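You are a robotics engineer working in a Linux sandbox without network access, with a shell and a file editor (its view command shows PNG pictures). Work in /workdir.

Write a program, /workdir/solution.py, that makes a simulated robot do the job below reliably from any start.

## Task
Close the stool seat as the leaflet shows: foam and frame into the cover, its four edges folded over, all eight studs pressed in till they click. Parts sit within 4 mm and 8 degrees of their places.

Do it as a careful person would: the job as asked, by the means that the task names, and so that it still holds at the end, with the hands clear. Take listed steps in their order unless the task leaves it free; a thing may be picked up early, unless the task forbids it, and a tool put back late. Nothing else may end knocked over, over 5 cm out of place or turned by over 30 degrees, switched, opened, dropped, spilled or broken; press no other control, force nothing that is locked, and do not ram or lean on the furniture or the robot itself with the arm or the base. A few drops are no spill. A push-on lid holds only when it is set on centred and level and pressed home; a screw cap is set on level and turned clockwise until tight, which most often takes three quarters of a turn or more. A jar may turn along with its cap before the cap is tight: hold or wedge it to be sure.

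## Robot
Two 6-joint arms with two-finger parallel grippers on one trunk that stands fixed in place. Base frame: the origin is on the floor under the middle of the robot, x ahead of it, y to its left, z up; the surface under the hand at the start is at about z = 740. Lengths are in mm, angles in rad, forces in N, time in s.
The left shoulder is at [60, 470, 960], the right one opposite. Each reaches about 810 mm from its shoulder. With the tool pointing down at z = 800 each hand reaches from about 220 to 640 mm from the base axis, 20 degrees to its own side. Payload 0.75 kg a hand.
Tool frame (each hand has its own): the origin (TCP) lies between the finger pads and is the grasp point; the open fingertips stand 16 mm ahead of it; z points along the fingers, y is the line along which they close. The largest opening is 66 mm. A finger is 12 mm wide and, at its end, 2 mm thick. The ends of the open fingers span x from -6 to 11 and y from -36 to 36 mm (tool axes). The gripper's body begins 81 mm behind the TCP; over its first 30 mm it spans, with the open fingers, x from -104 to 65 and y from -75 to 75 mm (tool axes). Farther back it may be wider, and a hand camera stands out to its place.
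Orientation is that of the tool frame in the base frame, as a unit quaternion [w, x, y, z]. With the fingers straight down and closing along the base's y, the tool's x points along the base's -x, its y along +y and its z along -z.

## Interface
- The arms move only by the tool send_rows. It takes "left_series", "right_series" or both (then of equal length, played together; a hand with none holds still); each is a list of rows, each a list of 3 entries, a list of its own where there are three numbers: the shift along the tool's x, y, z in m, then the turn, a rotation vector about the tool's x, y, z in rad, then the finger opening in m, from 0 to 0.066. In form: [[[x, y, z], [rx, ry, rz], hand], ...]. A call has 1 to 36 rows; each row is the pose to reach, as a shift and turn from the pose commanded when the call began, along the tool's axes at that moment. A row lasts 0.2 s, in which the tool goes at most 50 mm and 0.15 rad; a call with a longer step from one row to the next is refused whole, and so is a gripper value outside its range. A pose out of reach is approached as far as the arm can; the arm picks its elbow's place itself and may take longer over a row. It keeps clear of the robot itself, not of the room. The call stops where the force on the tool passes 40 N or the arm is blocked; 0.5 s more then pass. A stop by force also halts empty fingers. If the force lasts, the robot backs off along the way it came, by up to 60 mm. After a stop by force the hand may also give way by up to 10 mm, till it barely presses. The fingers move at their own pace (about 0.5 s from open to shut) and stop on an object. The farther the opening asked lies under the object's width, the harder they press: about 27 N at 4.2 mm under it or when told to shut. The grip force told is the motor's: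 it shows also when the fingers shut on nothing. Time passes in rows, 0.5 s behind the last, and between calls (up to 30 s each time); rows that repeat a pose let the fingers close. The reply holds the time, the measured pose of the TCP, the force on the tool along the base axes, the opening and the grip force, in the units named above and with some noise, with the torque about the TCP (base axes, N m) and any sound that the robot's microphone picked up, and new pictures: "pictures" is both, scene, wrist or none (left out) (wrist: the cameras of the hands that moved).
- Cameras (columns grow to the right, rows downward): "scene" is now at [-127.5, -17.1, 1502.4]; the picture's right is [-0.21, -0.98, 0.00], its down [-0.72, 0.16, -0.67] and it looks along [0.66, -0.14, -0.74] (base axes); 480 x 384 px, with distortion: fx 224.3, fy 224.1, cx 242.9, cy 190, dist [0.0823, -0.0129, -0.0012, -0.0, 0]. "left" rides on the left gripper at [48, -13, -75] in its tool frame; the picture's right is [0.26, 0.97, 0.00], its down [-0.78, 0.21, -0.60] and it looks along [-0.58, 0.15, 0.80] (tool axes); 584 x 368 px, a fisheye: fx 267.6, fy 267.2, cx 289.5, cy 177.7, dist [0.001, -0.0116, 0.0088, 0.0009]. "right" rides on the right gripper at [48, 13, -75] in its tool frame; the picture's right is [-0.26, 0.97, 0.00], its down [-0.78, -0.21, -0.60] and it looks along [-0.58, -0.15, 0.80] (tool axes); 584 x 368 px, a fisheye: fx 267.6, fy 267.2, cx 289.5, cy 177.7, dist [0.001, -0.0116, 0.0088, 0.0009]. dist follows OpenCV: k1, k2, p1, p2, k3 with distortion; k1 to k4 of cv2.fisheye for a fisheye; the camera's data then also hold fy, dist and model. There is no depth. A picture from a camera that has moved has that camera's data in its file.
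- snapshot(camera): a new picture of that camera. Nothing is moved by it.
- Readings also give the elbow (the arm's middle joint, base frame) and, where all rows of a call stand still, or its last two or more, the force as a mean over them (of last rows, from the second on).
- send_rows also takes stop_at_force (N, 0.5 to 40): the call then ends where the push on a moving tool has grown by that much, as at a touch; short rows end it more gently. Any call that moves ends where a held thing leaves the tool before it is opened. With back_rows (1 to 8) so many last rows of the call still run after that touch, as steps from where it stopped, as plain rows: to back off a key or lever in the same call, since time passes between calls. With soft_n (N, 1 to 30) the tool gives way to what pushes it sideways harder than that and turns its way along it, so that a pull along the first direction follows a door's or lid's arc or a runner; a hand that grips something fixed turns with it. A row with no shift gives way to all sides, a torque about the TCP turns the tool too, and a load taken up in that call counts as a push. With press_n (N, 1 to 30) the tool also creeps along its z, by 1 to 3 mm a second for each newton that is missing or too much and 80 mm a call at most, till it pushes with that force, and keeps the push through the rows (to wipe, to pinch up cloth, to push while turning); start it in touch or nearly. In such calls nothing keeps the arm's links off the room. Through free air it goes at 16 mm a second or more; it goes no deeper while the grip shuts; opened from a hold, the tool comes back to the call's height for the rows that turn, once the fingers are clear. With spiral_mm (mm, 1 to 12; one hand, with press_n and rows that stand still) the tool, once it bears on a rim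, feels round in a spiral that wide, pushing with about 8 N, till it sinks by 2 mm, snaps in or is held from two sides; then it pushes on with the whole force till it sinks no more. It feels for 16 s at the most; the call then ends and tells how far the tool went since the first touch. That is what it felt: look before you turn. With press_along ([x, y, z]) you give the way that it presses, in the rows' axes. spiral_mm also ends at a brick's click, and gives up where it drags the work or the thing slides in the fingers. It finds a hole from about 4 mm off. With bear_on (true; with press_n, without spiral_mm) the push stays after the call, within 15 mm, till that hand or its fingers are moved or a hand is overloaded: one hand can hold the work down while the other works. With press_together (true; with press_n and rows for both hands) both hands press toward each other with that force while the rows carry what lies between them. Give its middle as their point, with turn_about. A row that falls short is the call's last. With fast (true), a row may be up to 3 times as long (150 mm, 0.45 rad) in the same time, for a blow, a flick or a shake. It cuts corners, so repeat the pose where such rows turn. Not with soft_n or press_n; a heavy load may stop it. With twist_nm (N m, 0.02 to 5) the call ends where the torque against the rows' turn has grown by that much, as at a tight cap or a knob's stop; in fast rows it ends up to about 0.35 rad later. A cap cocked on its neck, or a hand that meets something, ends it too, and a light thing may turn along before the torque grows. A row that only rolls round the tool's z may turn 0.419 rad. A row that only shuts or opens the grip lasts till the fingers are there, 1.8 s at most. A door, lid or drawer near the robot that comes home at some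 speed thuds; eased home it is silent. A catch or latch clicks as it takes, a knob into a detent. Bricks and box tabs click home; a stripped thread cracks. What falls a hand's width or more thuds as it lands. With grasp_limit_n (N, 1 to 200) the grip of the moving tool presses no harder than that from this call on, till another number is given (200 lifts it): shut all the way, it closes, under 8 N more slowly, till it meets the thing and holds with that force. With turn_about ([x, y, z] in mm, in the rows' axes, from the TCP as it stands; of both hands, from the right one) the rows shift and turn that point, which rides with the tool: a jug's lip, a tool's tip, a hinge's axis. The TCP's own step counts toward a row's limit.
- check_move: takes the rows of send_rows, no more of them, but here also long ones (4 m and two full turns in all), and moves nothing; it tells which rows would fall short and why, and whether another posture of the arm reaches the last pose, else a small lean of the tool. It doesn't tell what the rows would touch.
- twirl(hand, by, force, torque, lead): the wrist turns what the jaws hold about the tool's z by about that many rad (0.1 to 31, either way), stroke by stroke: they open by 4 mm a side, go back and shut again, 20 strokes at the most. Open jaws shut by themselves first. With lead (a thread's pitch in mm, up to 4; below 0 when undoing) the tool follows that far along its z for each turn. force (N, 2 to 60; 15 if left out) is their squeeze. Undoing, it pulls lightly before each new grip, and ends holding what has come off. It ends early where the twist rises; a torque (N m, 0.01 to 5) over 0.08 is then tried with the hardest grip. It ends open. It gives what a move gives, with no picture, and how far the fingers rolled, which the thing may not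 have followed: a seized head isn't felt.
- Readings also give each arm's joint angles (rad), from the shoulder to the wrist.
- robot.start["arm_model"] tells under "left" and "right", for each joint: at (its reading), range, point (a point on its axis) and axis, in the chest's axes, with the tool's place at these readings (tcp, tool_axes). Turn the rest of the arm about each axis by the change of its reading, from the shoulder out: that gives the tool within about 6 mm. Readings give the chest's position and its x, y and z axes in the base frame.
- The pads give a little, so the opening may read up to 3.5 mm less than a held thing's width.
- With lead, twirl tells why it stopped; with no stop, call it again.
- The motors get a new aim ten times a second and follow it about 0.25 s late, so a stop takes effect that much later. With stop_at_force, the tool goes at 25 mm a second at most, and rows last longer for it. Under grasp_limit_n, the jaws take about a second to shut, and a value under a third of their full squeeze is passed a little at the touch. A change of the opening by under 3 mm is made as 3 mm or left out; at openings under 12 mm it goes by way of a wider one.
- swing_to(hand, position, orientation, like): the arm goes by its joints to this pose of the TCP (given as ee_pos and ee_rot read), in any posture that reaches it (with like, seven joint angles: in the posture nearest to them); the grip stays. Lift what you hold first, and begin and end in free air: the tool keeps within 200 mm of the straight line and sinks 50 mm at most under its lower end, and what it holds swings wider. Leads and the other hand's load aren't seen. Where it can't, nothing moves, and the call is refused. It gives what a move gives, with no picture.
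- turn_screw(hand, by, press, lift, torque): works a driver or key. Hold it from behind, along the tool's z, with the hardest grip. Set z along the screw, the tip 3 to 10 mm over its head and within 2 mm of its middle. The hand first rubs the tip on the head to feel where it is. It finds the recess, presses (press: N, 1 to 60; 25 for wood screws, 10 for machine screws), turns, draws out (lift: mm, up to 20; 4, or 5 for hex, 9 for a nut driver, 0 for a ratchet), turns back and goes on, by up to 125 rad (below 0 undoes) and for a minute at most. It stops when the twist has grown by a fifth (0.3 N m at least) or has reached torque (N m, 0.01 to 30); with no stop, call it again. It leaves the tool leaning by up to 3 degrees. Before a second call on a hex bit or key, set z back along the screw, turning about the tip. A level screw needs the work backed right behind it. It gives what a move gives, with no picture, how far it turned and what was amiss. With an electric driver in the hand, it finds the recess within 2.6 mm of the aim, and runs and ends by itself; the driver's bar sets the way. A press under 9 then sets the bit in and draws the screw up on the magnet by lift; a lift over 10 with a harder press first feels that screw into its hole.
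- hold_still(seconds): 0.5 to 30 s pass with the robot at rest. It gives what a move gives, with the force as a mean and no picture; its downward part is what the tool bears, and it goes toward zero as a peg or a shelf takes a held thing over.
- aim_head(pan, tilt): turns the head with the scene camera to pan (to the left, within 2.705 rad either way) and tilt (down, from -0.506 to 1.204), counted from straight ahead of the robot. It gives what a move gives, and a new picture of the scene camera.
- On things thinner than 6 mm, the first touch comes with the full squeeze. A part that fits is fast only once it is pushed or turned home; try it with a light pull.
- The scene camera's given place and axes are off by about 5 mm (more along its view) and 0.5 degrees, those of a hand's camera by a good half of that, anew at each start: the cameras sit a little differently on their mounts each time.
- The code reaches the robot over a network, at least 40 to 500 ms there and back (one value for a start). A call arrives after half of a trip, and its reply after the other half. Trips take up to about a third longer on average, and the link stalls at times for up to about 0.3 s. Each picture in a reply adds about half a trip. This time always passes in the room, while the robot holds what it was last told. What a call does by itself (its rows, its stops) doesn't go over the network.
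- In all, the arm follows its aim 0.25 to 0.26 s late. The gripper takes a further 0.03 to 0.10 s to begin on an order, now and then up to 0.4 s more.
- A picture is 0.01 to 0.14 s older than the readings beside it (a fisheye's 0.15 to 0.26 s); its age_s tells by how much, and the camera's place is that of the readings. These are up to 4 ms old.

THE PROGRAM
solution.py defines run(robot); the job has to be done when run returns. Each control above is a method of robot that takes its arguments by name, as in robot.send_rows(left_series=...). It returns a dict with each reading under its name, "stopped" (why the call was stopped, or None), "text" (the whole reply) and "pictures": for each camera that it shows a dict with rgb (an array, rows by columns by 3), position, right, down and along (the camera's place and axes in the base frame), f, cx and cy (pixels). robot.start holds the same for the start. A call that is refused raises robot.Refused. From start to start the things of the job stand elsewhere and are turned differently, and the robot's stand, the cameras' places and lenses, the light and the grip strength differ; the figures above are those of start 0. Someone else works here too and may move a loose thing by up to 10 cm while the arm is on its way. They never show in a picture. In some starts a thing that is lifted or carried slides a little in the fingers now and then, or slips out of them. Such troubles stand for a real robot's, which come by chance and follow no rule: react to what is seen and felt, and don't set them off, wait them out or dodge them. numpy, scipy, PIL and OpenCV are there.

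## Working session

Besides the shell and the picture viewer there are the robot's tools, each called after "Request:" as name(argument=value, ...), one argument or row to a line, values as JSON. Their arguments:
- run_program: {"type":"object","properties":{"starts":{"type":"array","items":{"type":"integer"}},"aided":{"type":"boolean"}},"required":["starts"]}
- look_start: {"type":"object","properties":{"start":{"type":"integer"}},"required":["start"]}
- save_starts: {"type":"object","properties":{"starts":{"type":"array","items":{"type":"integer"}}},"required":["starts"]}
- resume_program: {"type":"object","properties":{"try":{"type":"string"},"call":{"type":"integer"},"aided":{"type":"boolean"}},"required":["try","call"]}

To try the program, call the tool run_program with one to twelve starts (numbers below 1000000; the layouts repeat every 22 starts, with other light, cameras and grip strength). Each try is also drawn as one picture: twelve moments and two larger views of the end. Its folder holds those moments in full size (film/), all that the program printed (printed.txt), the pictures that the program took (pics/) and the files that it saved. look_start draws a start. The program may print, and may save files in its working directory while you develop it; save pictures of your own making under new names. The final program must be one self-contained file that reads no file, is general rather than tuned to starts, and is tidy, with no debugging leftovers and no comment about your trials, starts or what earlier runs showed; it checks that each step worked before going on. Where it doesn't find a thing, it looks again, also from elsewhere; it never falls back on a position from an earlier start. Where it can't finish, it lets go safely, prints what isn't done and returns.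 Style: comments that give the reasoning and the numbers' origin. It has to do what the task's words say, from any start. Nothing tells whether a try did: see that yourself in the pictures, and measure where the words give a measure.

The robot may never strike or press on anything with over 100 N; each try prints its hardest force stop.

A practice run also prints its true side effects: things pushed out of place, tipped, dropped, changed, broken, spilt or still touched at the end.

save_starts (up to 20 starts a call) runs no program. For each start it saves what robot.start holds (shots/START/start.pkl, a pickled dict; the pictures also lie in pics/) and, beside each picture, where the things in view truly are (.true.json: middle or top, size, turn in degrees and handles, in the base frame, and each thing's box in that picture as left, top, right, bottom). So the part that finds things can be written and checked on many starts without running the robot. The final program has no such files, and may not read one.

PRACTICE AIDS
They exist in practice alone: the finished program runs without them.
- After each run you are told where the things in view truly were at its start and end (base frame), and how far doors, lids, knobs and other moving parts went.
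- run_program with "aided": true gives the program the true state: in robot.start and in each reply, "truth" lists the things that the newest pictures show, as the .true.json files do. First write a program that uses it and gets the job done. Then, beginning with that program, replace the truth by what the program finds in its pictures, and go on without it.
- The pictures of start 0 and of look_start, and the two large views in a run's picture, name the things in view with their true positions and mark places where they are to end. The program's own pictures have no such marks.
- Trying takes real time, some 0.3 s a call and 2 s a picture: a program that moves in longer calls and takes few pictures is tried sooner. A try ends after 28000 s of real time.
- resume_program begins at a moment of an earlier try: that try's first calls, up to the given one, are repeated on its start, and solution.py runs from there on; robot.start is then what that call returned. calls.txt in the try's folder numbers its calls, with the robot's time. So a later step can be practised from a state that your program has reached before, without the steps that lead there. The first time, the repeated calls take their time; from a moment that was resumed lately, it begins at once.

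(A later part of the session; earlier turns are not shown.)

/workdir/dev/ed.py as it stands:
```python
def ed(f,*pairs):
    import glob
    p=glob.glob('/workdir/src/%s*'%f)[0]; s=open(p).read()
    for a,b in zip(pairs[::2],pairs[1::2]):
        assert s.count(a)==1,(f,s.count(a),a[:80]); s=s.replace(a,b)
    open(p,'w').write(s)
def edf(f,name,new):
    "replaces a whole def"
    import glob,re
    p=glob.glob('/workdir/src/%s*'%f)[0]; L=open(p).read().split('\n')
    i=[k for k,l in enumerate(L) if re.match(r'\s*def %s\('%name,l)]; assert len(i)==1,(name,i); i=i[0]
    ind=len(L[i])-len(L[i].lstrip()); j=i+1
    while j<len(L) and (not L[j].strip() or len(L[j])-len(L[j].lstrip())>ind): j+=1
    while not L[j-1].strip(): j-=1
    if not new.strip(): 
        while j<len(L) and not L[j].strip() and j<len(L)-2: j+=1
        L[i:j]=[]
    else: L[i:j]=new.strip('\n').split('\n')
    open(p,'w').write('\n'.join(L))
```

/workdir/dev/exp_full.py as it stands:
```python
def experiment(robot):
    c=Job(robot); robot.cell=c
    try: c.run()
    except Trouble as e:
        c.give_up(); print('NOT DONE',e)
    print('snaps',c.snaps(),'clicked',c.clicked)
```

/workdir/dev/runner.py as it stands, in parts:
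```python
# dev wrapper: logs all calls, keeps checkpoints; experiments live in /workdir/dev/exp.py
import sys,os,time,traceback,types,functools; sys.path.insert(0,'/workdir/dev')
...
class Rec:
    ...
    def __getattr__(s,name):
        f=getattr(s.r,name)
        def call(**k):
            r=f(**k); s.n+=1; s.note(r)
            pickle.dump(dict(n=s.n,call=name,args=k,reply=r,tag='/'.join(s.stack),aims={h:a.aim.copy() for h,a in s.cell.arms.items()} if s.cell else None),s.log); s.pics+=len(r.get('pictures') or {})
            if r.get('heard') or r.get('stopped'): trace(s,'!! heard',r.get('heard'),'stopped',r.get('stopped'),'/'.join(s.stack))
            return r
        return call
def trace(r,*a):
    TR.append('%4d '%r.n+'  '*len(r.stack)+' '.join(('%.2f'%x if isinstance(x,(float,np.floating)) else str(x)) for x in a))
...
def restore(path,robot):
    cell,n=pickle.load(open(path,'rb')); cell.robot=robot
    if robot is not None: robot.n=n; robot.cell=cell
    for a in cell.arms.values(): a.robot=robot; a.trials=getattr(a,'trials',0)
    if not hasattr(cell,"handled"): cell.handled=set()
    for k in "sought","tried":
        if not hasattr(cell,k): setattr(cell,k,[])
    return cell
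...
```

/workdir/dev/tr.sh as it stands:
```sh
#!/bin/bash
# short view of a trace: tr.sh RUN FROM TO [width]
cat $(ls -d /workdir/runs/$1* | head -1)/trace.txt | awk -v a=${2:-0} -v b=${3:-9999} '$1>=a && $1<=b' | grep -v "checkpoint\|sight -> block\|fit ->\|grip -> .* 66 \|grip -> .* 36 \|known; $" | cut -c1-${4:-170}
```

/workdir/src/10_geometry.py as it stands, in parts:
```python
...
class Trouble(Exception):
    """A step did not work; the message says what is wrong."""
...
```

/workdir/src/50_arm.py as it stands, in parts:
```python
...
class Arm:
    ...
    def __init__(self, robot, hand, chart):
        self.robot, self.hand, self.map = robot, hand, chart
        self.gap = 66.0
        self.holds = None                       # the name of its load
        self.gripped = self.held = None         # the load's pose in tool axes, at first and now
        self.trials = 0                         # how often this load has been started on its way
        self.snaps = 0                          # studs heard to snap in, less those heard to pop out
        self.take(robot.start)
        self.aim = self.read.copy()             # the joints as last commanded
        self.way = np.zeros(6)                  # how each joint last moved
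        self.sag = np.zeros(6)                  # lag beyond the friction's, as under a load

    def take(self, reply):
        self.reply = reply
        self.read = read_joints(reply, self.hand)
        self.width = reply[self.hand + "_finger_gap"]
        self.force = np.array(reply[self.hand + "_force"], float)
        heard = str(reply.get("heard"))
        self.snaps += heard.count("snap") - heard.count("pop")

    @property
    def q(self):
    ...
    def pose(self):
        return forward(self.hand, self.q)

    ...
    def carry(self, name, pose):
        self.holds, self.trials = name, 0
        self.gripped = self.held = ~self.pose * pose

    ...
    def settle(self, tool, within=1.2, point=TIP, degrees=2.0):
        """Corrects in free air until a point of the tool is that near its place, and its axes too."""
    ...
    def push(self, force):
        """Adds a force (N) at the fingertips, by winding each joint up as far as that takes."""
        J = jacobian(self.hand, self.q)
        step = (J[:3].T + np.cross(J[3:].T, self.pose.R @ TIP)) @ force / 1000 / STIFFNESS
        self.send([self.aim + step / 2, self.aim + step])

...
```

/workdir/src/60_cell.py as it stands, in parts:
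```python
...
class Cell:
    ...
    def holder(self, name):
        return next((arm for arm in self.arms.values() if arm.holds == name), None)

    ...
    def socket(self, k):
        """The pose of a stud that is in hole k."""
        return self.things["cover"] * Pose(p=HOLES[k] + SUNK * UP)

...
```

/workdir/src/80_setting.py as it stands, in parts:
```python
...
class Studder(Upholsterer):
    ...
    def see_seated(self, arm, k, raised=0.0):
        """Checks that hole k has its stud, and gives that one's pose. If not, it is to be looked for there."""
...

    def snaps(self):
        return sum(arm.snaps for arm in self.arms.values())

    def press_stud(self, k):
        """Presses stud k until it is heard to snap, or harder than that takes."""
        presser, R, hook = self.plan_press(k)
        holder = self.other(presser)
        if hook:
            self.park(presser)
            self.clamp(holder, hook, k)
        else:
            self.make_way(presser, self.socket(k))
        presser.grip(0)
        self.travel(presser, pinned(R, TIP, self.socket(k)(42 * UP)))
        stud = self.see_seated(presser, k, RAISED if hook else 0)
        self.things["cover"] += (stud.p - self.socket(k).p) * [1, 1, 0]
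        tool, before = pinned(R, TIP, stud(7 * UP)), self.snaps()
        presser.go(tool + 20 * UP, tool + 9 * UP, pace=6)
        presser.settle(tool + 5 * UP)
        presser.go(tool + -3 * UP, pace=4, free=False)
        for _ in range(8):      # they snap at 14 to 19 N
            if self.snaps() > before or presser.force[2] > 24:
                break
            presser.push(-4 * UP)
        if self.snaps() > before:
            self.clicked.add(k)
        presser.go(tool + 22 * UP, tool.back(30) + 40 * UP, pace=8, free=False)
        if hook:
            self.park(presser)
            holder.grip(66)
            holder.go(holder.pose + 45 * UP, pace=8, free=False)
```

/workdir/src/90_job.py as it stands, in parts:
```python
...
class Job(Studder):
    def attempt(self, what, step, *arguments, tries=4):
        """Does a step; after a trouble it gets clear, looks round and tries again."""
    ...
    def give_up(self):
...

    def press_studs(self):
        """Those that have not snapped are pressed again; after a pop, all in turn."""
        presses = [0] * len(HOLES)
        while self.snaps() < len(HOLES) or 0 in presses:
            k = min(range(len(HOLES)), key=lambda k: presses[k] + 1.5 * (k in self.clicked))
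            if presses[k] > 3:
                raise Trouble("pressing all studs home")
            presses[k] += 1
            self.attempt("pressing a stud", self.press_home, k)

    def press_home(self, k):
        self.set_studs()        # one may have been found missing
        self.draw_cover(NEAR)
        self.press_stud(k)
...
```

```bash
cd /workdir; cat > /tmp/e.py <<'E'
import sys; sys.path.insert(0,'/workdir/dev')
from ed import *
ed('50','''        self.snaps = 0                          # studs heard to snap in, less those heard to pop out
''','''        self.snaps = self.pops = 0              # studs heard to go in, and to come out again
''','''        self.snaps += heard.count("snap") - heard.count("pop")
''','''        self.snaps += heard.count("snap")
        self.pops += heard.count("pop")
''')
ed('80','''    def snaps(self):
        return sum(arm.snaps for arm in self.arms.values())
''','''    def snaps(self):
        return sum(arm.snaps for arm in self.arms.values())

    def fastened(self):
        return self.snaps() - sum(arm.pops for arm in self.arms.values())
''','''        stud = self.see_seated(presser, k, RAISED if hook else 0)
        self.things["cover"] +=''','''        stud = self.see_seated(presser, k, RAISED if hook else 0)
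        if hook and stud.p[2] < self.socket(k).p[2] + RAISED:       # the frame has only tipped in the fingers
            holder.settle(holder.pose + 3.5 * UP)
            stud = self.see_seated(presser, k, RAISED + 2)
        self.things["cover"] +=''','''            presser.push(-4 * UP)
''','''            presser.push(-4 * UP)
        for _ in range(3):      # with the head down on the level edge, the frame has to come up to it
            if hook and self.snaps() == before:
                holder.push(4 * UP)
''')
edf('90','press_studs','''
    def press_studs(self):
        """One that has not snapped is pressed again at once, or its neighbours would lever out.

        Which one has popped out cannot be heard, so after a pop all are pressed in turn."""
        presses = [0] * len(HOLES)
        while self.fastened() < len(HOLES) or 0 in presses:
            k = min(range(len(HOLES)), key=lambda k: presses[k] + 0.5 if k in self.clicked else presses[k] // 2)
            if presses[k] > 7:
                raise Trouble("pressing all studs home")
            presses[k] += 1
            self.attempt("pressing a stud", self.press_home, k)
''')
E
python3 /tmp/e.py
sed -i 's/a.trials=getattr(a,.trials.,0)/a.trials=getattr(a,"trials",0); a.pops=getattr(a,"pops",0)/' dev/runner.py
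sed -i "s/c.snaps(),/c.fastened(),/" dev/exp_full.py
cat > dev/exp.py <<'E'
def experiment(robot):
    c=restore('/workdir/runs/061_start41/ck_0648.pkl',robot)
    for k in (2,3,4,5,6,7): c.attempt('p',c.press_home,k)
    print('snaps',c.fastened(),'clicked',c.clicked)
E
cat dev/lib.py | head -30
```

```text
# dev helper: loads the program's parts into one namespace
import glob,pickle,json,sys
for _f in sorted(glob.glob('/workdir/src/*.py')): exec(compile(open(_f).read(),_f,'exec'))
np.set_printoptions(precision=2,suppress=True,linewidth=170)
def save(n,im): cv2.imwrite(n,np.ascontiguousarray(np.clip(im,0,255).astype(np.uint8)[...,::-1]))
def zoom(im,k): return cv2.resize(np.clip(im,0,255).astype(np.uint8),None,fx=k,fy=k,interpolation=cv2.INTER_CUBIC)
def tile(ims,cols):
    h=max(i.shape[0] for i in ims);w=max(i.shape[1] for i in ims)
    W=np.zeros((h*((len(ims)+cols-1)//cols),w*min(cols,len(ims)),3),np.uint8)
    for k,i in enumerate(ims): W[h*(k//cols):h*(k//cols)+i.shape[0],w*(k%cols):w*(k%cols)+i.shape[1]]=np.clip(i,0,255)
    return W
def dots(im,uv,k,col,r=1):
    for u in np.reshape(uv,(-1,2)):
        if np.abs(u).max()<5000: cv2.circle(im,tuple(int(round(v)) for v in ((u+.5)*k-.5)*16),r*16,col,-1,cv2.LINE_AA,4)
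def scatter(x,y,col=None,size=(520,400),title=''):
    x,y=np.asarray(x,float),np.asarray(y,float); im=np.full((size[1],size[0],3),255,np.uint8)
    lo=np.array([x.min(),y.min()]); hi=np.array([x.max(),y.max()])+1e-9
    P=lambda a,b:(int(45+(a-lo[0])/(hi[0]-lo[0])*(size[0]-60)),int(size[1]-25-(b-lo[1])/(hi[1]-lo[1])*(size[1]-45)))
    for t in np.linspace(0,1,5):
        a,b=lo+t*(hi-lo); cv2.line(im,P(a,lo[1]),P(a,hi[1]),(220,)*3); cv2.line(im,P(lo[0],b),P(hi[0],b),(220,)*3)
        cv2.putText(im,'%.3g'%a,(P(a,0)[0]-15,size[1]-8),0,.4,(0,0,0)); cv2.putText(im,'%.3g'%b,(0,P(0,b)[1]),0,.4,(0,0,0))
    col=np.zeros(len(x)) if col is None else np.asarray(col,float); col=(col-col.min())/(np.ptp(col)+1e-9)
    for a,b,k in zip(x,y,col): cv2.circle(im,P(a,b),2,(int(255*k),0,int(255*(1-k))),-1)
    cv2.putText(im,title,(60,14),0,.5,(0,0,0)); return im
```

Request:
resume_program(
  try="061_start41",
  call=648,
  aided=true,
)

```text
start 41: the program ran to its end; ended at 1746 s after 108 calls; force stops 0; side effects: none; picture: runs/063_start41/film.png
truly, at the start (base frame, mm): sewn seat cover middle [394.0, -64.0, 764.0], turned -92.0 degrees; cored foam cushion middle [386.0, 315.0, 760.0], turned 6.0 degrees; webbed stool frame middle [381.0, -400.0, 750.0], turned -1.0 degrees; seat stud middle [719.0, 290.0, 754.0], turned 99.0 degrees; seat stud middle [568.0, 9.0, 754.0], turned 16.0 degrees; seat stud middle [778.0, -376.0, 754.0], turned -76.0 degrees; seat stud middle [695.0, -337.0, 754.0], turned 34.0 degrees; seat stud middle [572.0, -187.0, 754.0], turned -25.0 degrees; right cover edge middle [387.0, -224.0, 790.0], turned to 132.0 degrees (shut 0.0, open 140.0); notched rail middle [468.0, 785.0, 764.0], turned -90.0 degrees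; front cover edge middle [249.0, -58.0, 790.0], turned to 132.0 degrees (shut 0.0, open 140.0); long cleat middle [403.0, 872.0, 746.0], turned -90.0 degrees; back cover edge middle [540.0, -70.0, 790.0], turned to 132.0 degrees (shut 0.0, open 140.0); stud block middle [596.0, -360.0, 752.0], turned -90.0 degrees; left cover edge middle [401.0, 96.0, 790.0], turned to 132.0 degrees (shut 0.0, open 140.0)
truly, at the end (base frame, mm): sewn seat cover middle [372.0, 3.0, 764.0], turned -91.0 degrees; cored foam cushion middle [371.0, 2.0, 764.0], turned -92.0 degrees; webbed stool frame middle [372.0, 3.0, 794.0], turned 89.0 degrees; seat stud middle [433.0, 118.0, 806.0], turned 103.0 degrees; seat stud middle [272.0, 75.0, 806.0], turned -72.0 degrees; seat stud middle [317.0, 121.0, 806.0], turned 77.0 degrees; seat stud middle [473.0, -70.0, 806.0], turned -87.0 degrees; seat stud middle [269.0, -65.0, 806.0], turned -28.0 degrees; seat stud middle [428.0, -116.0, 806.0], turned 139.0 degrees; seat stud middle [312.0, -113.0, 806.0], turned -111.0 degrees; right cover edge middle [369.0, -125.0, 803.0], turned to -0.0 degrees (shut 0.0, open 140.0); back cover edge middle [484.0, 1.0, 803.0], turned to -0.0 degrees (shut 0.0, open 140.0); front cover edge middle [259.0, 6.0, 803.0], turned to -0.0 degrees (shut 0.0, open 140.0); left cover edge middle [375.0, 131.0, 803.0], turned to -0.0 degrees (shut 0.0, open 140.0); stud block middle [596.0, -360.0, 752.0], turned -90.0 degrees; leaflet middle [781.0, -37.0, 873.0], turned -89.0 degrees
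truly, parts that move: right cover edge turns from 0 (shut) to 140 (open) degrees: 132 at the start, -0 to 132.7 on the way, -0 at the end; front cover edge turns from 0 (shut) to 140 (open) degrees: 132 at the start, -0 to 132.4 on the way, -0 at the end; back cover edge turns from 0 (shut) to 140 (open) degrees: 132 at the start, -0 to 132.5 on the way, -0 at the end; left cover edge turns from 0 (shut) to 140 (open) degrees: 132 at the start, -0 to 132.6 on the way, -0 at the end
snaps 8 clicked {0, 1, 2, 3, 4, 5, 6, 7}
calls 756 pics 9 real 209 s cpu 4
```

```bash
cd /workdir; dev/tr.sh 063_start41 600 1010 140 | grep -v "draw_cover\|grip -> .* 0.0 at"
```

```text
 648 press_stud 2
 649   clamp right (44.4 -99.0 67.4 y0.0 t150.0) 2
 652     see_seated -> (467.0 75.6 814.4 y89.6 t0.5)T(472 71 807 t0)
 658     grip -> right 0 52.9 at [464.86  62.54 798.55] F[-11.4 -12.2   4.3]
 669   see_seated -> (470.4 74.2 819.5 y89.6 t0.6)T(474 72 812 t1)
 675   push -> left at [473.18  72.38 830.93] F[ 4.1 -0.4 11.5]
 676   push -> left at [472.55  73.03 829.25] F[ 1.1  1.  15.9]
 677     !! heard snap stopped None press_stud/push
 677   push -> left at [472.34  72.68 828.3 ] F[ 6.9 -4.7 18.7]
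 681 press_stud 3
 682   clamp left (-44.4 -99.0 67.4 y-180.0 t150.0) 3
 685     see_seated -> (471.9 -64.8 814.1 y89.6 t0.7)T(475 -68 807 t0)
 688     grip -> left 0 52.9 at [468.74 -49.73 793.11] F[ 2.6 -0.2  5.9]
 699   see_seated -> (472.4 -63.6 819.0 y89.6 t0.9)T(476 -69 811 t1)
 706   see_seated -> (471.4 -63.5 820.3 y89.7 t1.2)T(475 -68 811 t1)
 711   push -> right at [473.88 -60.69 830.53] F[ 3.5  1.6 11.6]
 712   push -> right at [473.05 -61.55 828.82] F[ 7.8  3.3 15.4]
 713     !! heard snap stopped None press_stud/push
 713   push -> right at [471.8  -61.2  827.49] F[ 5.9  3.6 17.6]
 717 press_stud 4
 720   see_seated -> (312.0 121.8 813.8 y89.7 t0.6)T(316 120 807 t0)
 725     !! heard snap stopped None press_stud/push
 725   push -> left at [312.75 121.61 819.54] F[ 3.8 -6.  14.5]
 726 press_stud 5
 729   see_seated -> (309.4 -110.7 813.8 y89.7 t1.4)T(312 -113 807 t0)
 733     !! heard snap stopped None press_stud/push
 733   push -> right at [ 308.37 -110.58  820.5 ] F[-1.5 -2.1 19. ]
 734 press_stud 6
 737   see_seated -> (428.2 120.8 814.0 y89.7 t0.8)T(432 118 807 t0)
 744     !! heard snap stopped None press_stud/push
 744   push -> left at [429.49 120.83 819.94] F[ 4.6 -4.  14.4]
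 745 press_stud 7
 748   see_seated -> (425.4 -112.1 814.0 y89.6 t0.2)T(428 -116 807 t0)
 755     !! heard snap stopped None press_stud/push
 755   push -> right at [ 426.31 -112.34  820.98] F[ 0.7  0.6 14.4]
```

```bash
cd /workdir; grep -l "slipped" runs/*/printed.txt runs/*/trace.txt 2>/dev/null; grep -h "stopped [^N]" runs/*/trace.txt | cut -c1-200 | head -20; ls runs | wc -l; cat runs/05[0-9]*/printed.txt runs/06*/printed.txt | grep -v "^calls\|^snaps" | sort | uniq -c | sort -rn | head -30
```

```text
runs/057_start17/printed.txt
runs/057_start5/printed.txt
runs/058_start18/printed.txt
runs/059_start18/printed.txt
runs/057_start17/trace.txt
runs/057_start5/trace.txt
runs/058_start18/trace.txt
 136   !! heard None stopped stopped in row 6 (left hand): the arm was blocked; the commanded pose is now the measured one put_in
 136 TROUBLE in put_in the left arm was stopped: stopped in row 6 (left hand): the arm was blocked; the commanded pose is now the measured one
 113     !! heard None stopped stopped in row 10 (right hand): the held thing left the tool; the commanded pose is now the measured one put_in/take_part
 117   !! heard None stopped stopped in row 13 (right hand): the held thing left the tool; the commanded pose is now the measured one put_in
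 130     !! heard None stopped stopped in row 8 (right hand): the held thing left the tool; the commanded pose is now the measured one put_in/take_part
 149     !! heard None stopped stopped in row 8 (right hand): the held thing left the tool; the commanded pose is now the measured one put_in/take_part
 169     !! heard None stopped stopped in row 10 (right hand): the held thing left the tool; the commanded pose is now the measured one put_in/take_part
 192     !! heard None stopped stopped in row 10 (right hand): the held thing left the tool; the commanded pose is now the measured one put_in/take_part
 212     !! heard None stopped stopped in row 10 (right hand): the held thing left the tool; the commanded pose is now the measured one put_in/take_part
 231     !! heard None stopped stopped in row 10 (right hand): the held thing left the tool; the commanded pose is now the measured one put_in/take_part
 133 !! heard None stopped stopped in row 9 (right hand): the held thing left the tool; the commanded pose is now the measured one 
107
     89 setting a stud: a stud is not where it was
     29 setting a stud: no grip takes a stud
     23 setting a stud: no loose stud is to be seen
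     13 setting a stud: the stud does not show in the fingers
     13 setting a stud: an eyelet does not show
     13 setting a stud: a stud is harder to get at than it seemed
     12 folding an edge: an edge is out of reach
      9 pressing a stud: a stud is not in its hole
      8 setting a stud: no free hole is within the right arm's reach
      8 putting the frame in: the frame has slipped out of the fingers
      8 NOT DONE setting a stud
      5 setting a stud: a stud is not in its hole
      5 putting the frame in: the frame is not where it was
      4 putting the foam in: the foam has not gone right into the cover
      4 pressing a stud: setting a stud
      3 folding an edge: the edge has not stayed down
      3 NOT DONE folding an edge
      2 pressing a stud: the frame's rail is out of reach
      2 pressing a stud: the cover is not where it was
      2 eye [270.64  78.21 846.  ]
      2 NOT DONE putting the frame in
      2 NOT DONE pressing a stud
      2 GAVE UP setting a stud
      1 the frame has slipped out of the fingers
      1 q [ 0.85  0.62  1.31 -0.26  0.78  0.62]
      1 putting the frame in: the frame is not to be seen
      1 putting the frame in: the cover is not where it was
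      1 putting the foam in: the left arm was stopped: stopped in row 6 (left hand): the arm was blocked; the commanded pose is now the measured one
      1 putting the foam in: the foam is not where it was
      1 getting clear: a place is out of the right arm's reach
```

```bash
cd /workdir; dev/tr.sh 057_start17 95 190 170; dev/tr.sh 057_start5 100 160 170
```

```text
  96     sight -> cover n176/228 s0.98 (398.3 -0.6 739.1 y89.5 t0.2)T(400 8 764 y-90 t0)
  96   see_load -> n57/63 s0.90 (398.1 -0.4 744.4 y-90.8 t0.5)T(400 8 764 y-90 t0) rel(0.1 0.2 5.3 y179.7 t0.4) F[-2.2  0.9  8.8]
  98   grip -> left 48 48.2 at [405.98   1.03 761.76] F[-1.9  2.8  3.7]
 100 put_in frame
 100   take_part frame
 101     locate -> frame(391.7 -387.9 740.0 y175.3 t0.0)T(399 -381 750 y-4 t0) cover(396.5 0.3 740.3 y89.6 t0.0)T(400 8 764 y-90 t0)
 103     sight -> frame n161/334 s1.00 (390.8 -388.0 739.7 y175.2 t0.3)T(399 -381 750 y-4 t0)
 106     sight -> frame n127/334 s0.98 (390.9 -388.1 739.7 y175.2 t0.3)T(399 -381 750 y-4 t0)
 111     grip -> right 0 49.3 at [ 400.23 -291.79  747.26] F[0.6 1.  6.5]
 113     !! heard None stopped stopped in row 10 (right hand): the held thing left the tool; the commanded pose is now the measured one put_in/take_part
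 113   TROUBLE in take_part the frame has slipped out of the fingers
 113 recover
 118   locate -> cover(396.5 0.3 740.3 y89.6 t0.0)T(400 8 764 y-90 t0) frame(388.9 -380.9 740.1 y174.6 t0.0)T(396 -374 750 y-5 t0)
 118 put_in frame
 118   take_part frame
 119     locate -> frame(388.9 -380.9 740.1 y174.6 t0.0)T(396 -374 750 y-5 t0) cover(396.5 0.3 740.3 y89.6 t0.0)T(400 8 764 y-90 t0)
 122     sight -> frame n157/334 s0.99 (387.7 -381.4 739.6 y174.4 t0.2)T(396 -374 750 y-5 t0)
 125     sight -> frame n126/334 s0.97 (388.0 -381.2 739.5 y174.5 t0.2)T(396 -374 750 y-5 t0)
 128     grip -> right 0 49.3 at [ 396.12 -285.52  747.14] F[-5.6 -3.4  4.6]
 131   watch left frame
 134     sight -> cover n80/156 s0.99 (396.6 1.3 739.3 y89.4 t0.1)T(400 8 764 y-90 t0)
 134   see_load -> n236/292 s0.98 (394.0 -2.6 836.0 y-90.5 t1.6)T(398 4 845 y90 t2) rel(-3.8 2.7 96.6 y-179.9 t1.6) F[ -7.6 -16.   -5.6]
 141     sight -> cover n118/207 s0.94 (397.0 2.2 740.7 y89.5 t0.2)T(400 8 764 y-90 t0)
 141   see_load -> n240/291 s0.98 (396.9 -0.5 817.3 y-90.9 t0.4)T(400 6 826 y90 t0) rel(-2.5 0.1 76.6 y179.7 t0.3) F[ -6.1 -12.   -5.3]
 145     sight -> cover n144/214 s1.00 (396.8 1.5 739.7 y89.4 t0.3)T(400 8 764 y-90 t0)
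 145   see_load -> n242/291 s1.00 (396.3 2.6 797.6 y-90.2 t0.3)T(400 9 807 y91 t0) rel(1.3 0.4 57.9 y-179.6 t0.2) F[ -1.7  -3.5 -10. ]
 147     sight -> cover n141/213 s0.99 (396.9 1.6 739.6 y89.4 t0.3)T(400 8 764 y-90 t0)
 147   see_load -> n241/281 s1.00 (397.9 1.6 785.0 y-90.9 t0.4)T(401 8 795 y90 t0) rel(0.2 -1.0 45.4 y179.7 t0.2) F[-2.1 -0.6  2.9]
 149   grip -> right 60 60.3 at [305.12   1.52 790.49] F[-1.8 -3.7  0.6]
 151 fold 1
 151   draw_cover [403.   0. 740.]
 154     sight -> cover n251/374 s0.97 (398.2 -0.1 740.8 y89.7 t0.2)T(399 8 764 y-90 t0)
 154   inspect -> set() seat(0.9 -0.7 44.0 y-0.2 t0.0)T(400 8 794 y90 t0)T(400 8 764 y-90 t0)[('right', 132.3), ('front', 132.3), ('back ', 132.3), ('left ', 132.3)]
 155   grip -> right 0 0.0 at [413.9  -86.4  987.73] F[-1.9 -3.1  1.3]
 165   !! heard thud stopped None fold
 169     sight -> cover n237/383 s0.92 (398.6 0.7 741.6 y89.5 t0.3)T(400 8 764 y-90 t0)
 169   inspect -> {1} seat(0.4 -0.8 44.0 y-0.2 t0.0)T(400 8 794 y90 t0)T(400 8 764 y-90 t0)[('right', 132.4), ('front', -0.0), ('back ', 132.4), ('left ', 132.4)]
 169 fold 3
 169   draw_cover [364.   0. 740.]
 171     sight -> cover n190/383 s0.88 (398.0 1.0 740.1 y89.7 t0.2)T(400 8 764 y-90 t0)
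 182     locate -> cover(364.1 -0.5 740.3 y89.0 t0.0)T(367 7 764 y-90 t0)
 184     sight -> cover n213/383 s0.86 (366.0 0.6 740.0 y89.1 t0.7)T(367 7 764 y-90 t0)
 184   inspect -> {1} seat(-0.6 1.2 44.0 y0.0 t0.0)T(366 6 794 y90 t0)T(369 7 764 y-91 t0)[('right', 132.5), ('front', -0.0), ('back ', 132.5), ('left ', 132.5)]
 185   grip -> right 0 0.0 at [302.57 -85.45 981.38] F[-2.1 -6.4 -0.6]
 100     sight -> cover n112/204 s0.99 (402.1 -48.0 739.4 y90.7 t0.4)T(405 -43 764 y-89 t0)
 100   see_load -> n66/73 s0.90 (401.6 -49.5 796.5 y-89.7 t0.3)T(405 -44 816 y-89 t0) rel(-1.7 1.0 57.1 y179.6 t0.2) F[  5.9 -11.6  -2.7]
 102     sight -> cover n164/244 s0.98 (402.5 -48.4 738.8 y90.6 t0.4)T(405 -43 764 y-89 t0)
 102   see_load -> n65/73 s0.89 (402.3 -49.5 745.1 y-89.5 t0.4)T(406 -43 764 y-89 t0) rel(-1.2 0.3 6.4 y179.9 t0.3) F[-6.1  9.2  8.1]
 104   grip -> left 48 47.7 at [413.06 -49.14 759.02] F[-1.3  2.9  4.7]
 106 put_in frame
 106   take_part frame
 107     locate -> frame(344.3 -348.7 740.1 y174.1 t0.0)T(350 -344 750 y-5 t0) cover(402.9 -48.0 740.2 y90.5 t0.0)T(405 -43 764 y-89 t0)
 109     sight -> frame n94/334 s0.98 (342.5 -349.0 740.6 y174.0 t0.4)T(350 -344 750 y-5 t0)
 111     sight -> frame n92/334 s1.00 (342.7 -349.0 740.1 y174.0 t0.3)T(350 -344 750 y-5 t0)
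 114     grip -> right 0 54.3 at [ 450.57 -359.03  746.8 ] F[-6.  -2.3  6.2]
 117   !! heard None stopped stopped in row 13 (right hand): the held thing left the tool; the commanded pose is now the measured one put_in
 117 TROUBLE in put_in the frame has slipped out of the fingers
 117 recover
 122     seek frame
 124   locate -> cover(397.5 -48.2 740.1 y89.4 t0.0)T(403 -43 764 y-89 t0) frame(412.3 -197.2 761.0 y44.7 t0.5)T(375 -199 813 y-44 t0)
 124 put_in frame
 124   take_part frame
 127       seek frame
 129     locate -> frame(385.3 -205.3 797.5 y48.5 t11.2)T(375 -199 813 y-44 t0) cover(397.5 -48.4 740.1 y89.4 t0.0)T(403 -43 764 y-89 t0)
 132     sight -> frame NoneT(375 -199 813 y-44 t0)
 133     sight -> frame NoneT(375 -199 813 y-44 t0)
 133   TROUBLE in take_part the frame is not where it was
 133 recover
 138     seek frame
 140   locate -> cover(397.5 -48.3 740.1 y89.4 t0.0)T(403 -43 764 y-89 t0) frame(381.7 -220.3 756.4 y44.6 t0.5)T(375 -199 813 y-44 t0)
 140 put_in frame
 140   take_part frame
 141     locate -> frame(417.8 -236.9 740.0 y134.8 t0.0)T(375 -199 813 y-44 t0) cover(397.5 -48.3 740.1 y89.5 t0.0)T(403 -43 764 y-89 t0)
 143     sight -> frame NoneT(375 -200 814 y-44 t4)
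 144     sight -> frame NoneT(375 -200 814 y-44 t4)
 144   TROUBLE in take_part the frame is not where it was
 144 recover
 150     seek frame
 152   locate -> cover(397.5 -48.3 740.1 y89.4 t0.0)T(403 -43 764 y-89 t0) frame(380.7 -204.2 767.5 y44.8 t1.9)T(375 -199 813 y-45 t0)
 152 put_in frame
 152   take_part frame
 155       seek frame
```

```bash
cd /workdir; cat > dev/exp_drop.py <<'E'
def experiment(robot):
    c=Job(robot); robot.cell=c
    rng=np.random.default_rng(int(abs(sum(robot.start['left_ee_pos'])+sum(robot.start['right_ee_pos']))*10)+SEED)
    # each entry: thing, which pick of it, after how many rows of carrying
    plan={(str(rng.choice(['foam','frame'])),1):int(rng.integers(12,60))}
    for n in rng.choice(np.arange(1,10),3,replace=False): plan['stud',int(n)]=int(rng.integers(5,62))
    print(plan); picks={}; left={}
    send=robot.__getattr__('send_rows'); carry=Arm.carry
    def carry2(a,name,pose):
        picks[name]=picks.get(name,0)+1; left[a.hand]=plan.get((name,picks[name])); return carry(a,name,pose)
    Arm.carry=carry2
    def send2(**k):
        for h,a in c.arms.items():
            rows=k.get(h+'_series')
            if rows and a.holds and left.get(h) is not None and 'pictures' not in k:
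                if left[h]>=len(rows): left[h]-=len(rows); continue
                i=left[h]; left[h]=None; rows=(rows+[rows[-1]]*2)[:i+2][:29]
                g=0.066 if a.holds!='stud' else 0.03
                rows=[[r[0],r[1],g if j>=len(rows)-2 else r[2]] for j,r in enumerate(rows)]
                rows+=[[rows[-1][0],rows[-1][1],x] for x in (g,g,g,0,0,0)]
                r=dict(send(**{h+'_series':rows})); r['stopped']='the held thing left the tool'
                trace(robot,'!! DROPPED',a.holds,a.pose(TIP),'width',r[h+'_finger_gap'],'/'.join(robot.stack)); print('dropped',a.holds,robot.n)
                return r
        return send(**k)
    robot.send_rows=send2
    try: c.run()
    except Trouble as e:
        c.give_up(); print('NOT DONE',e)
    print('snaps',c.fastened(),'clicked',c.clicked)
SEED=0
E
cp dev/exp_drop.py dev/exp.py
```

```text
(no output)
```

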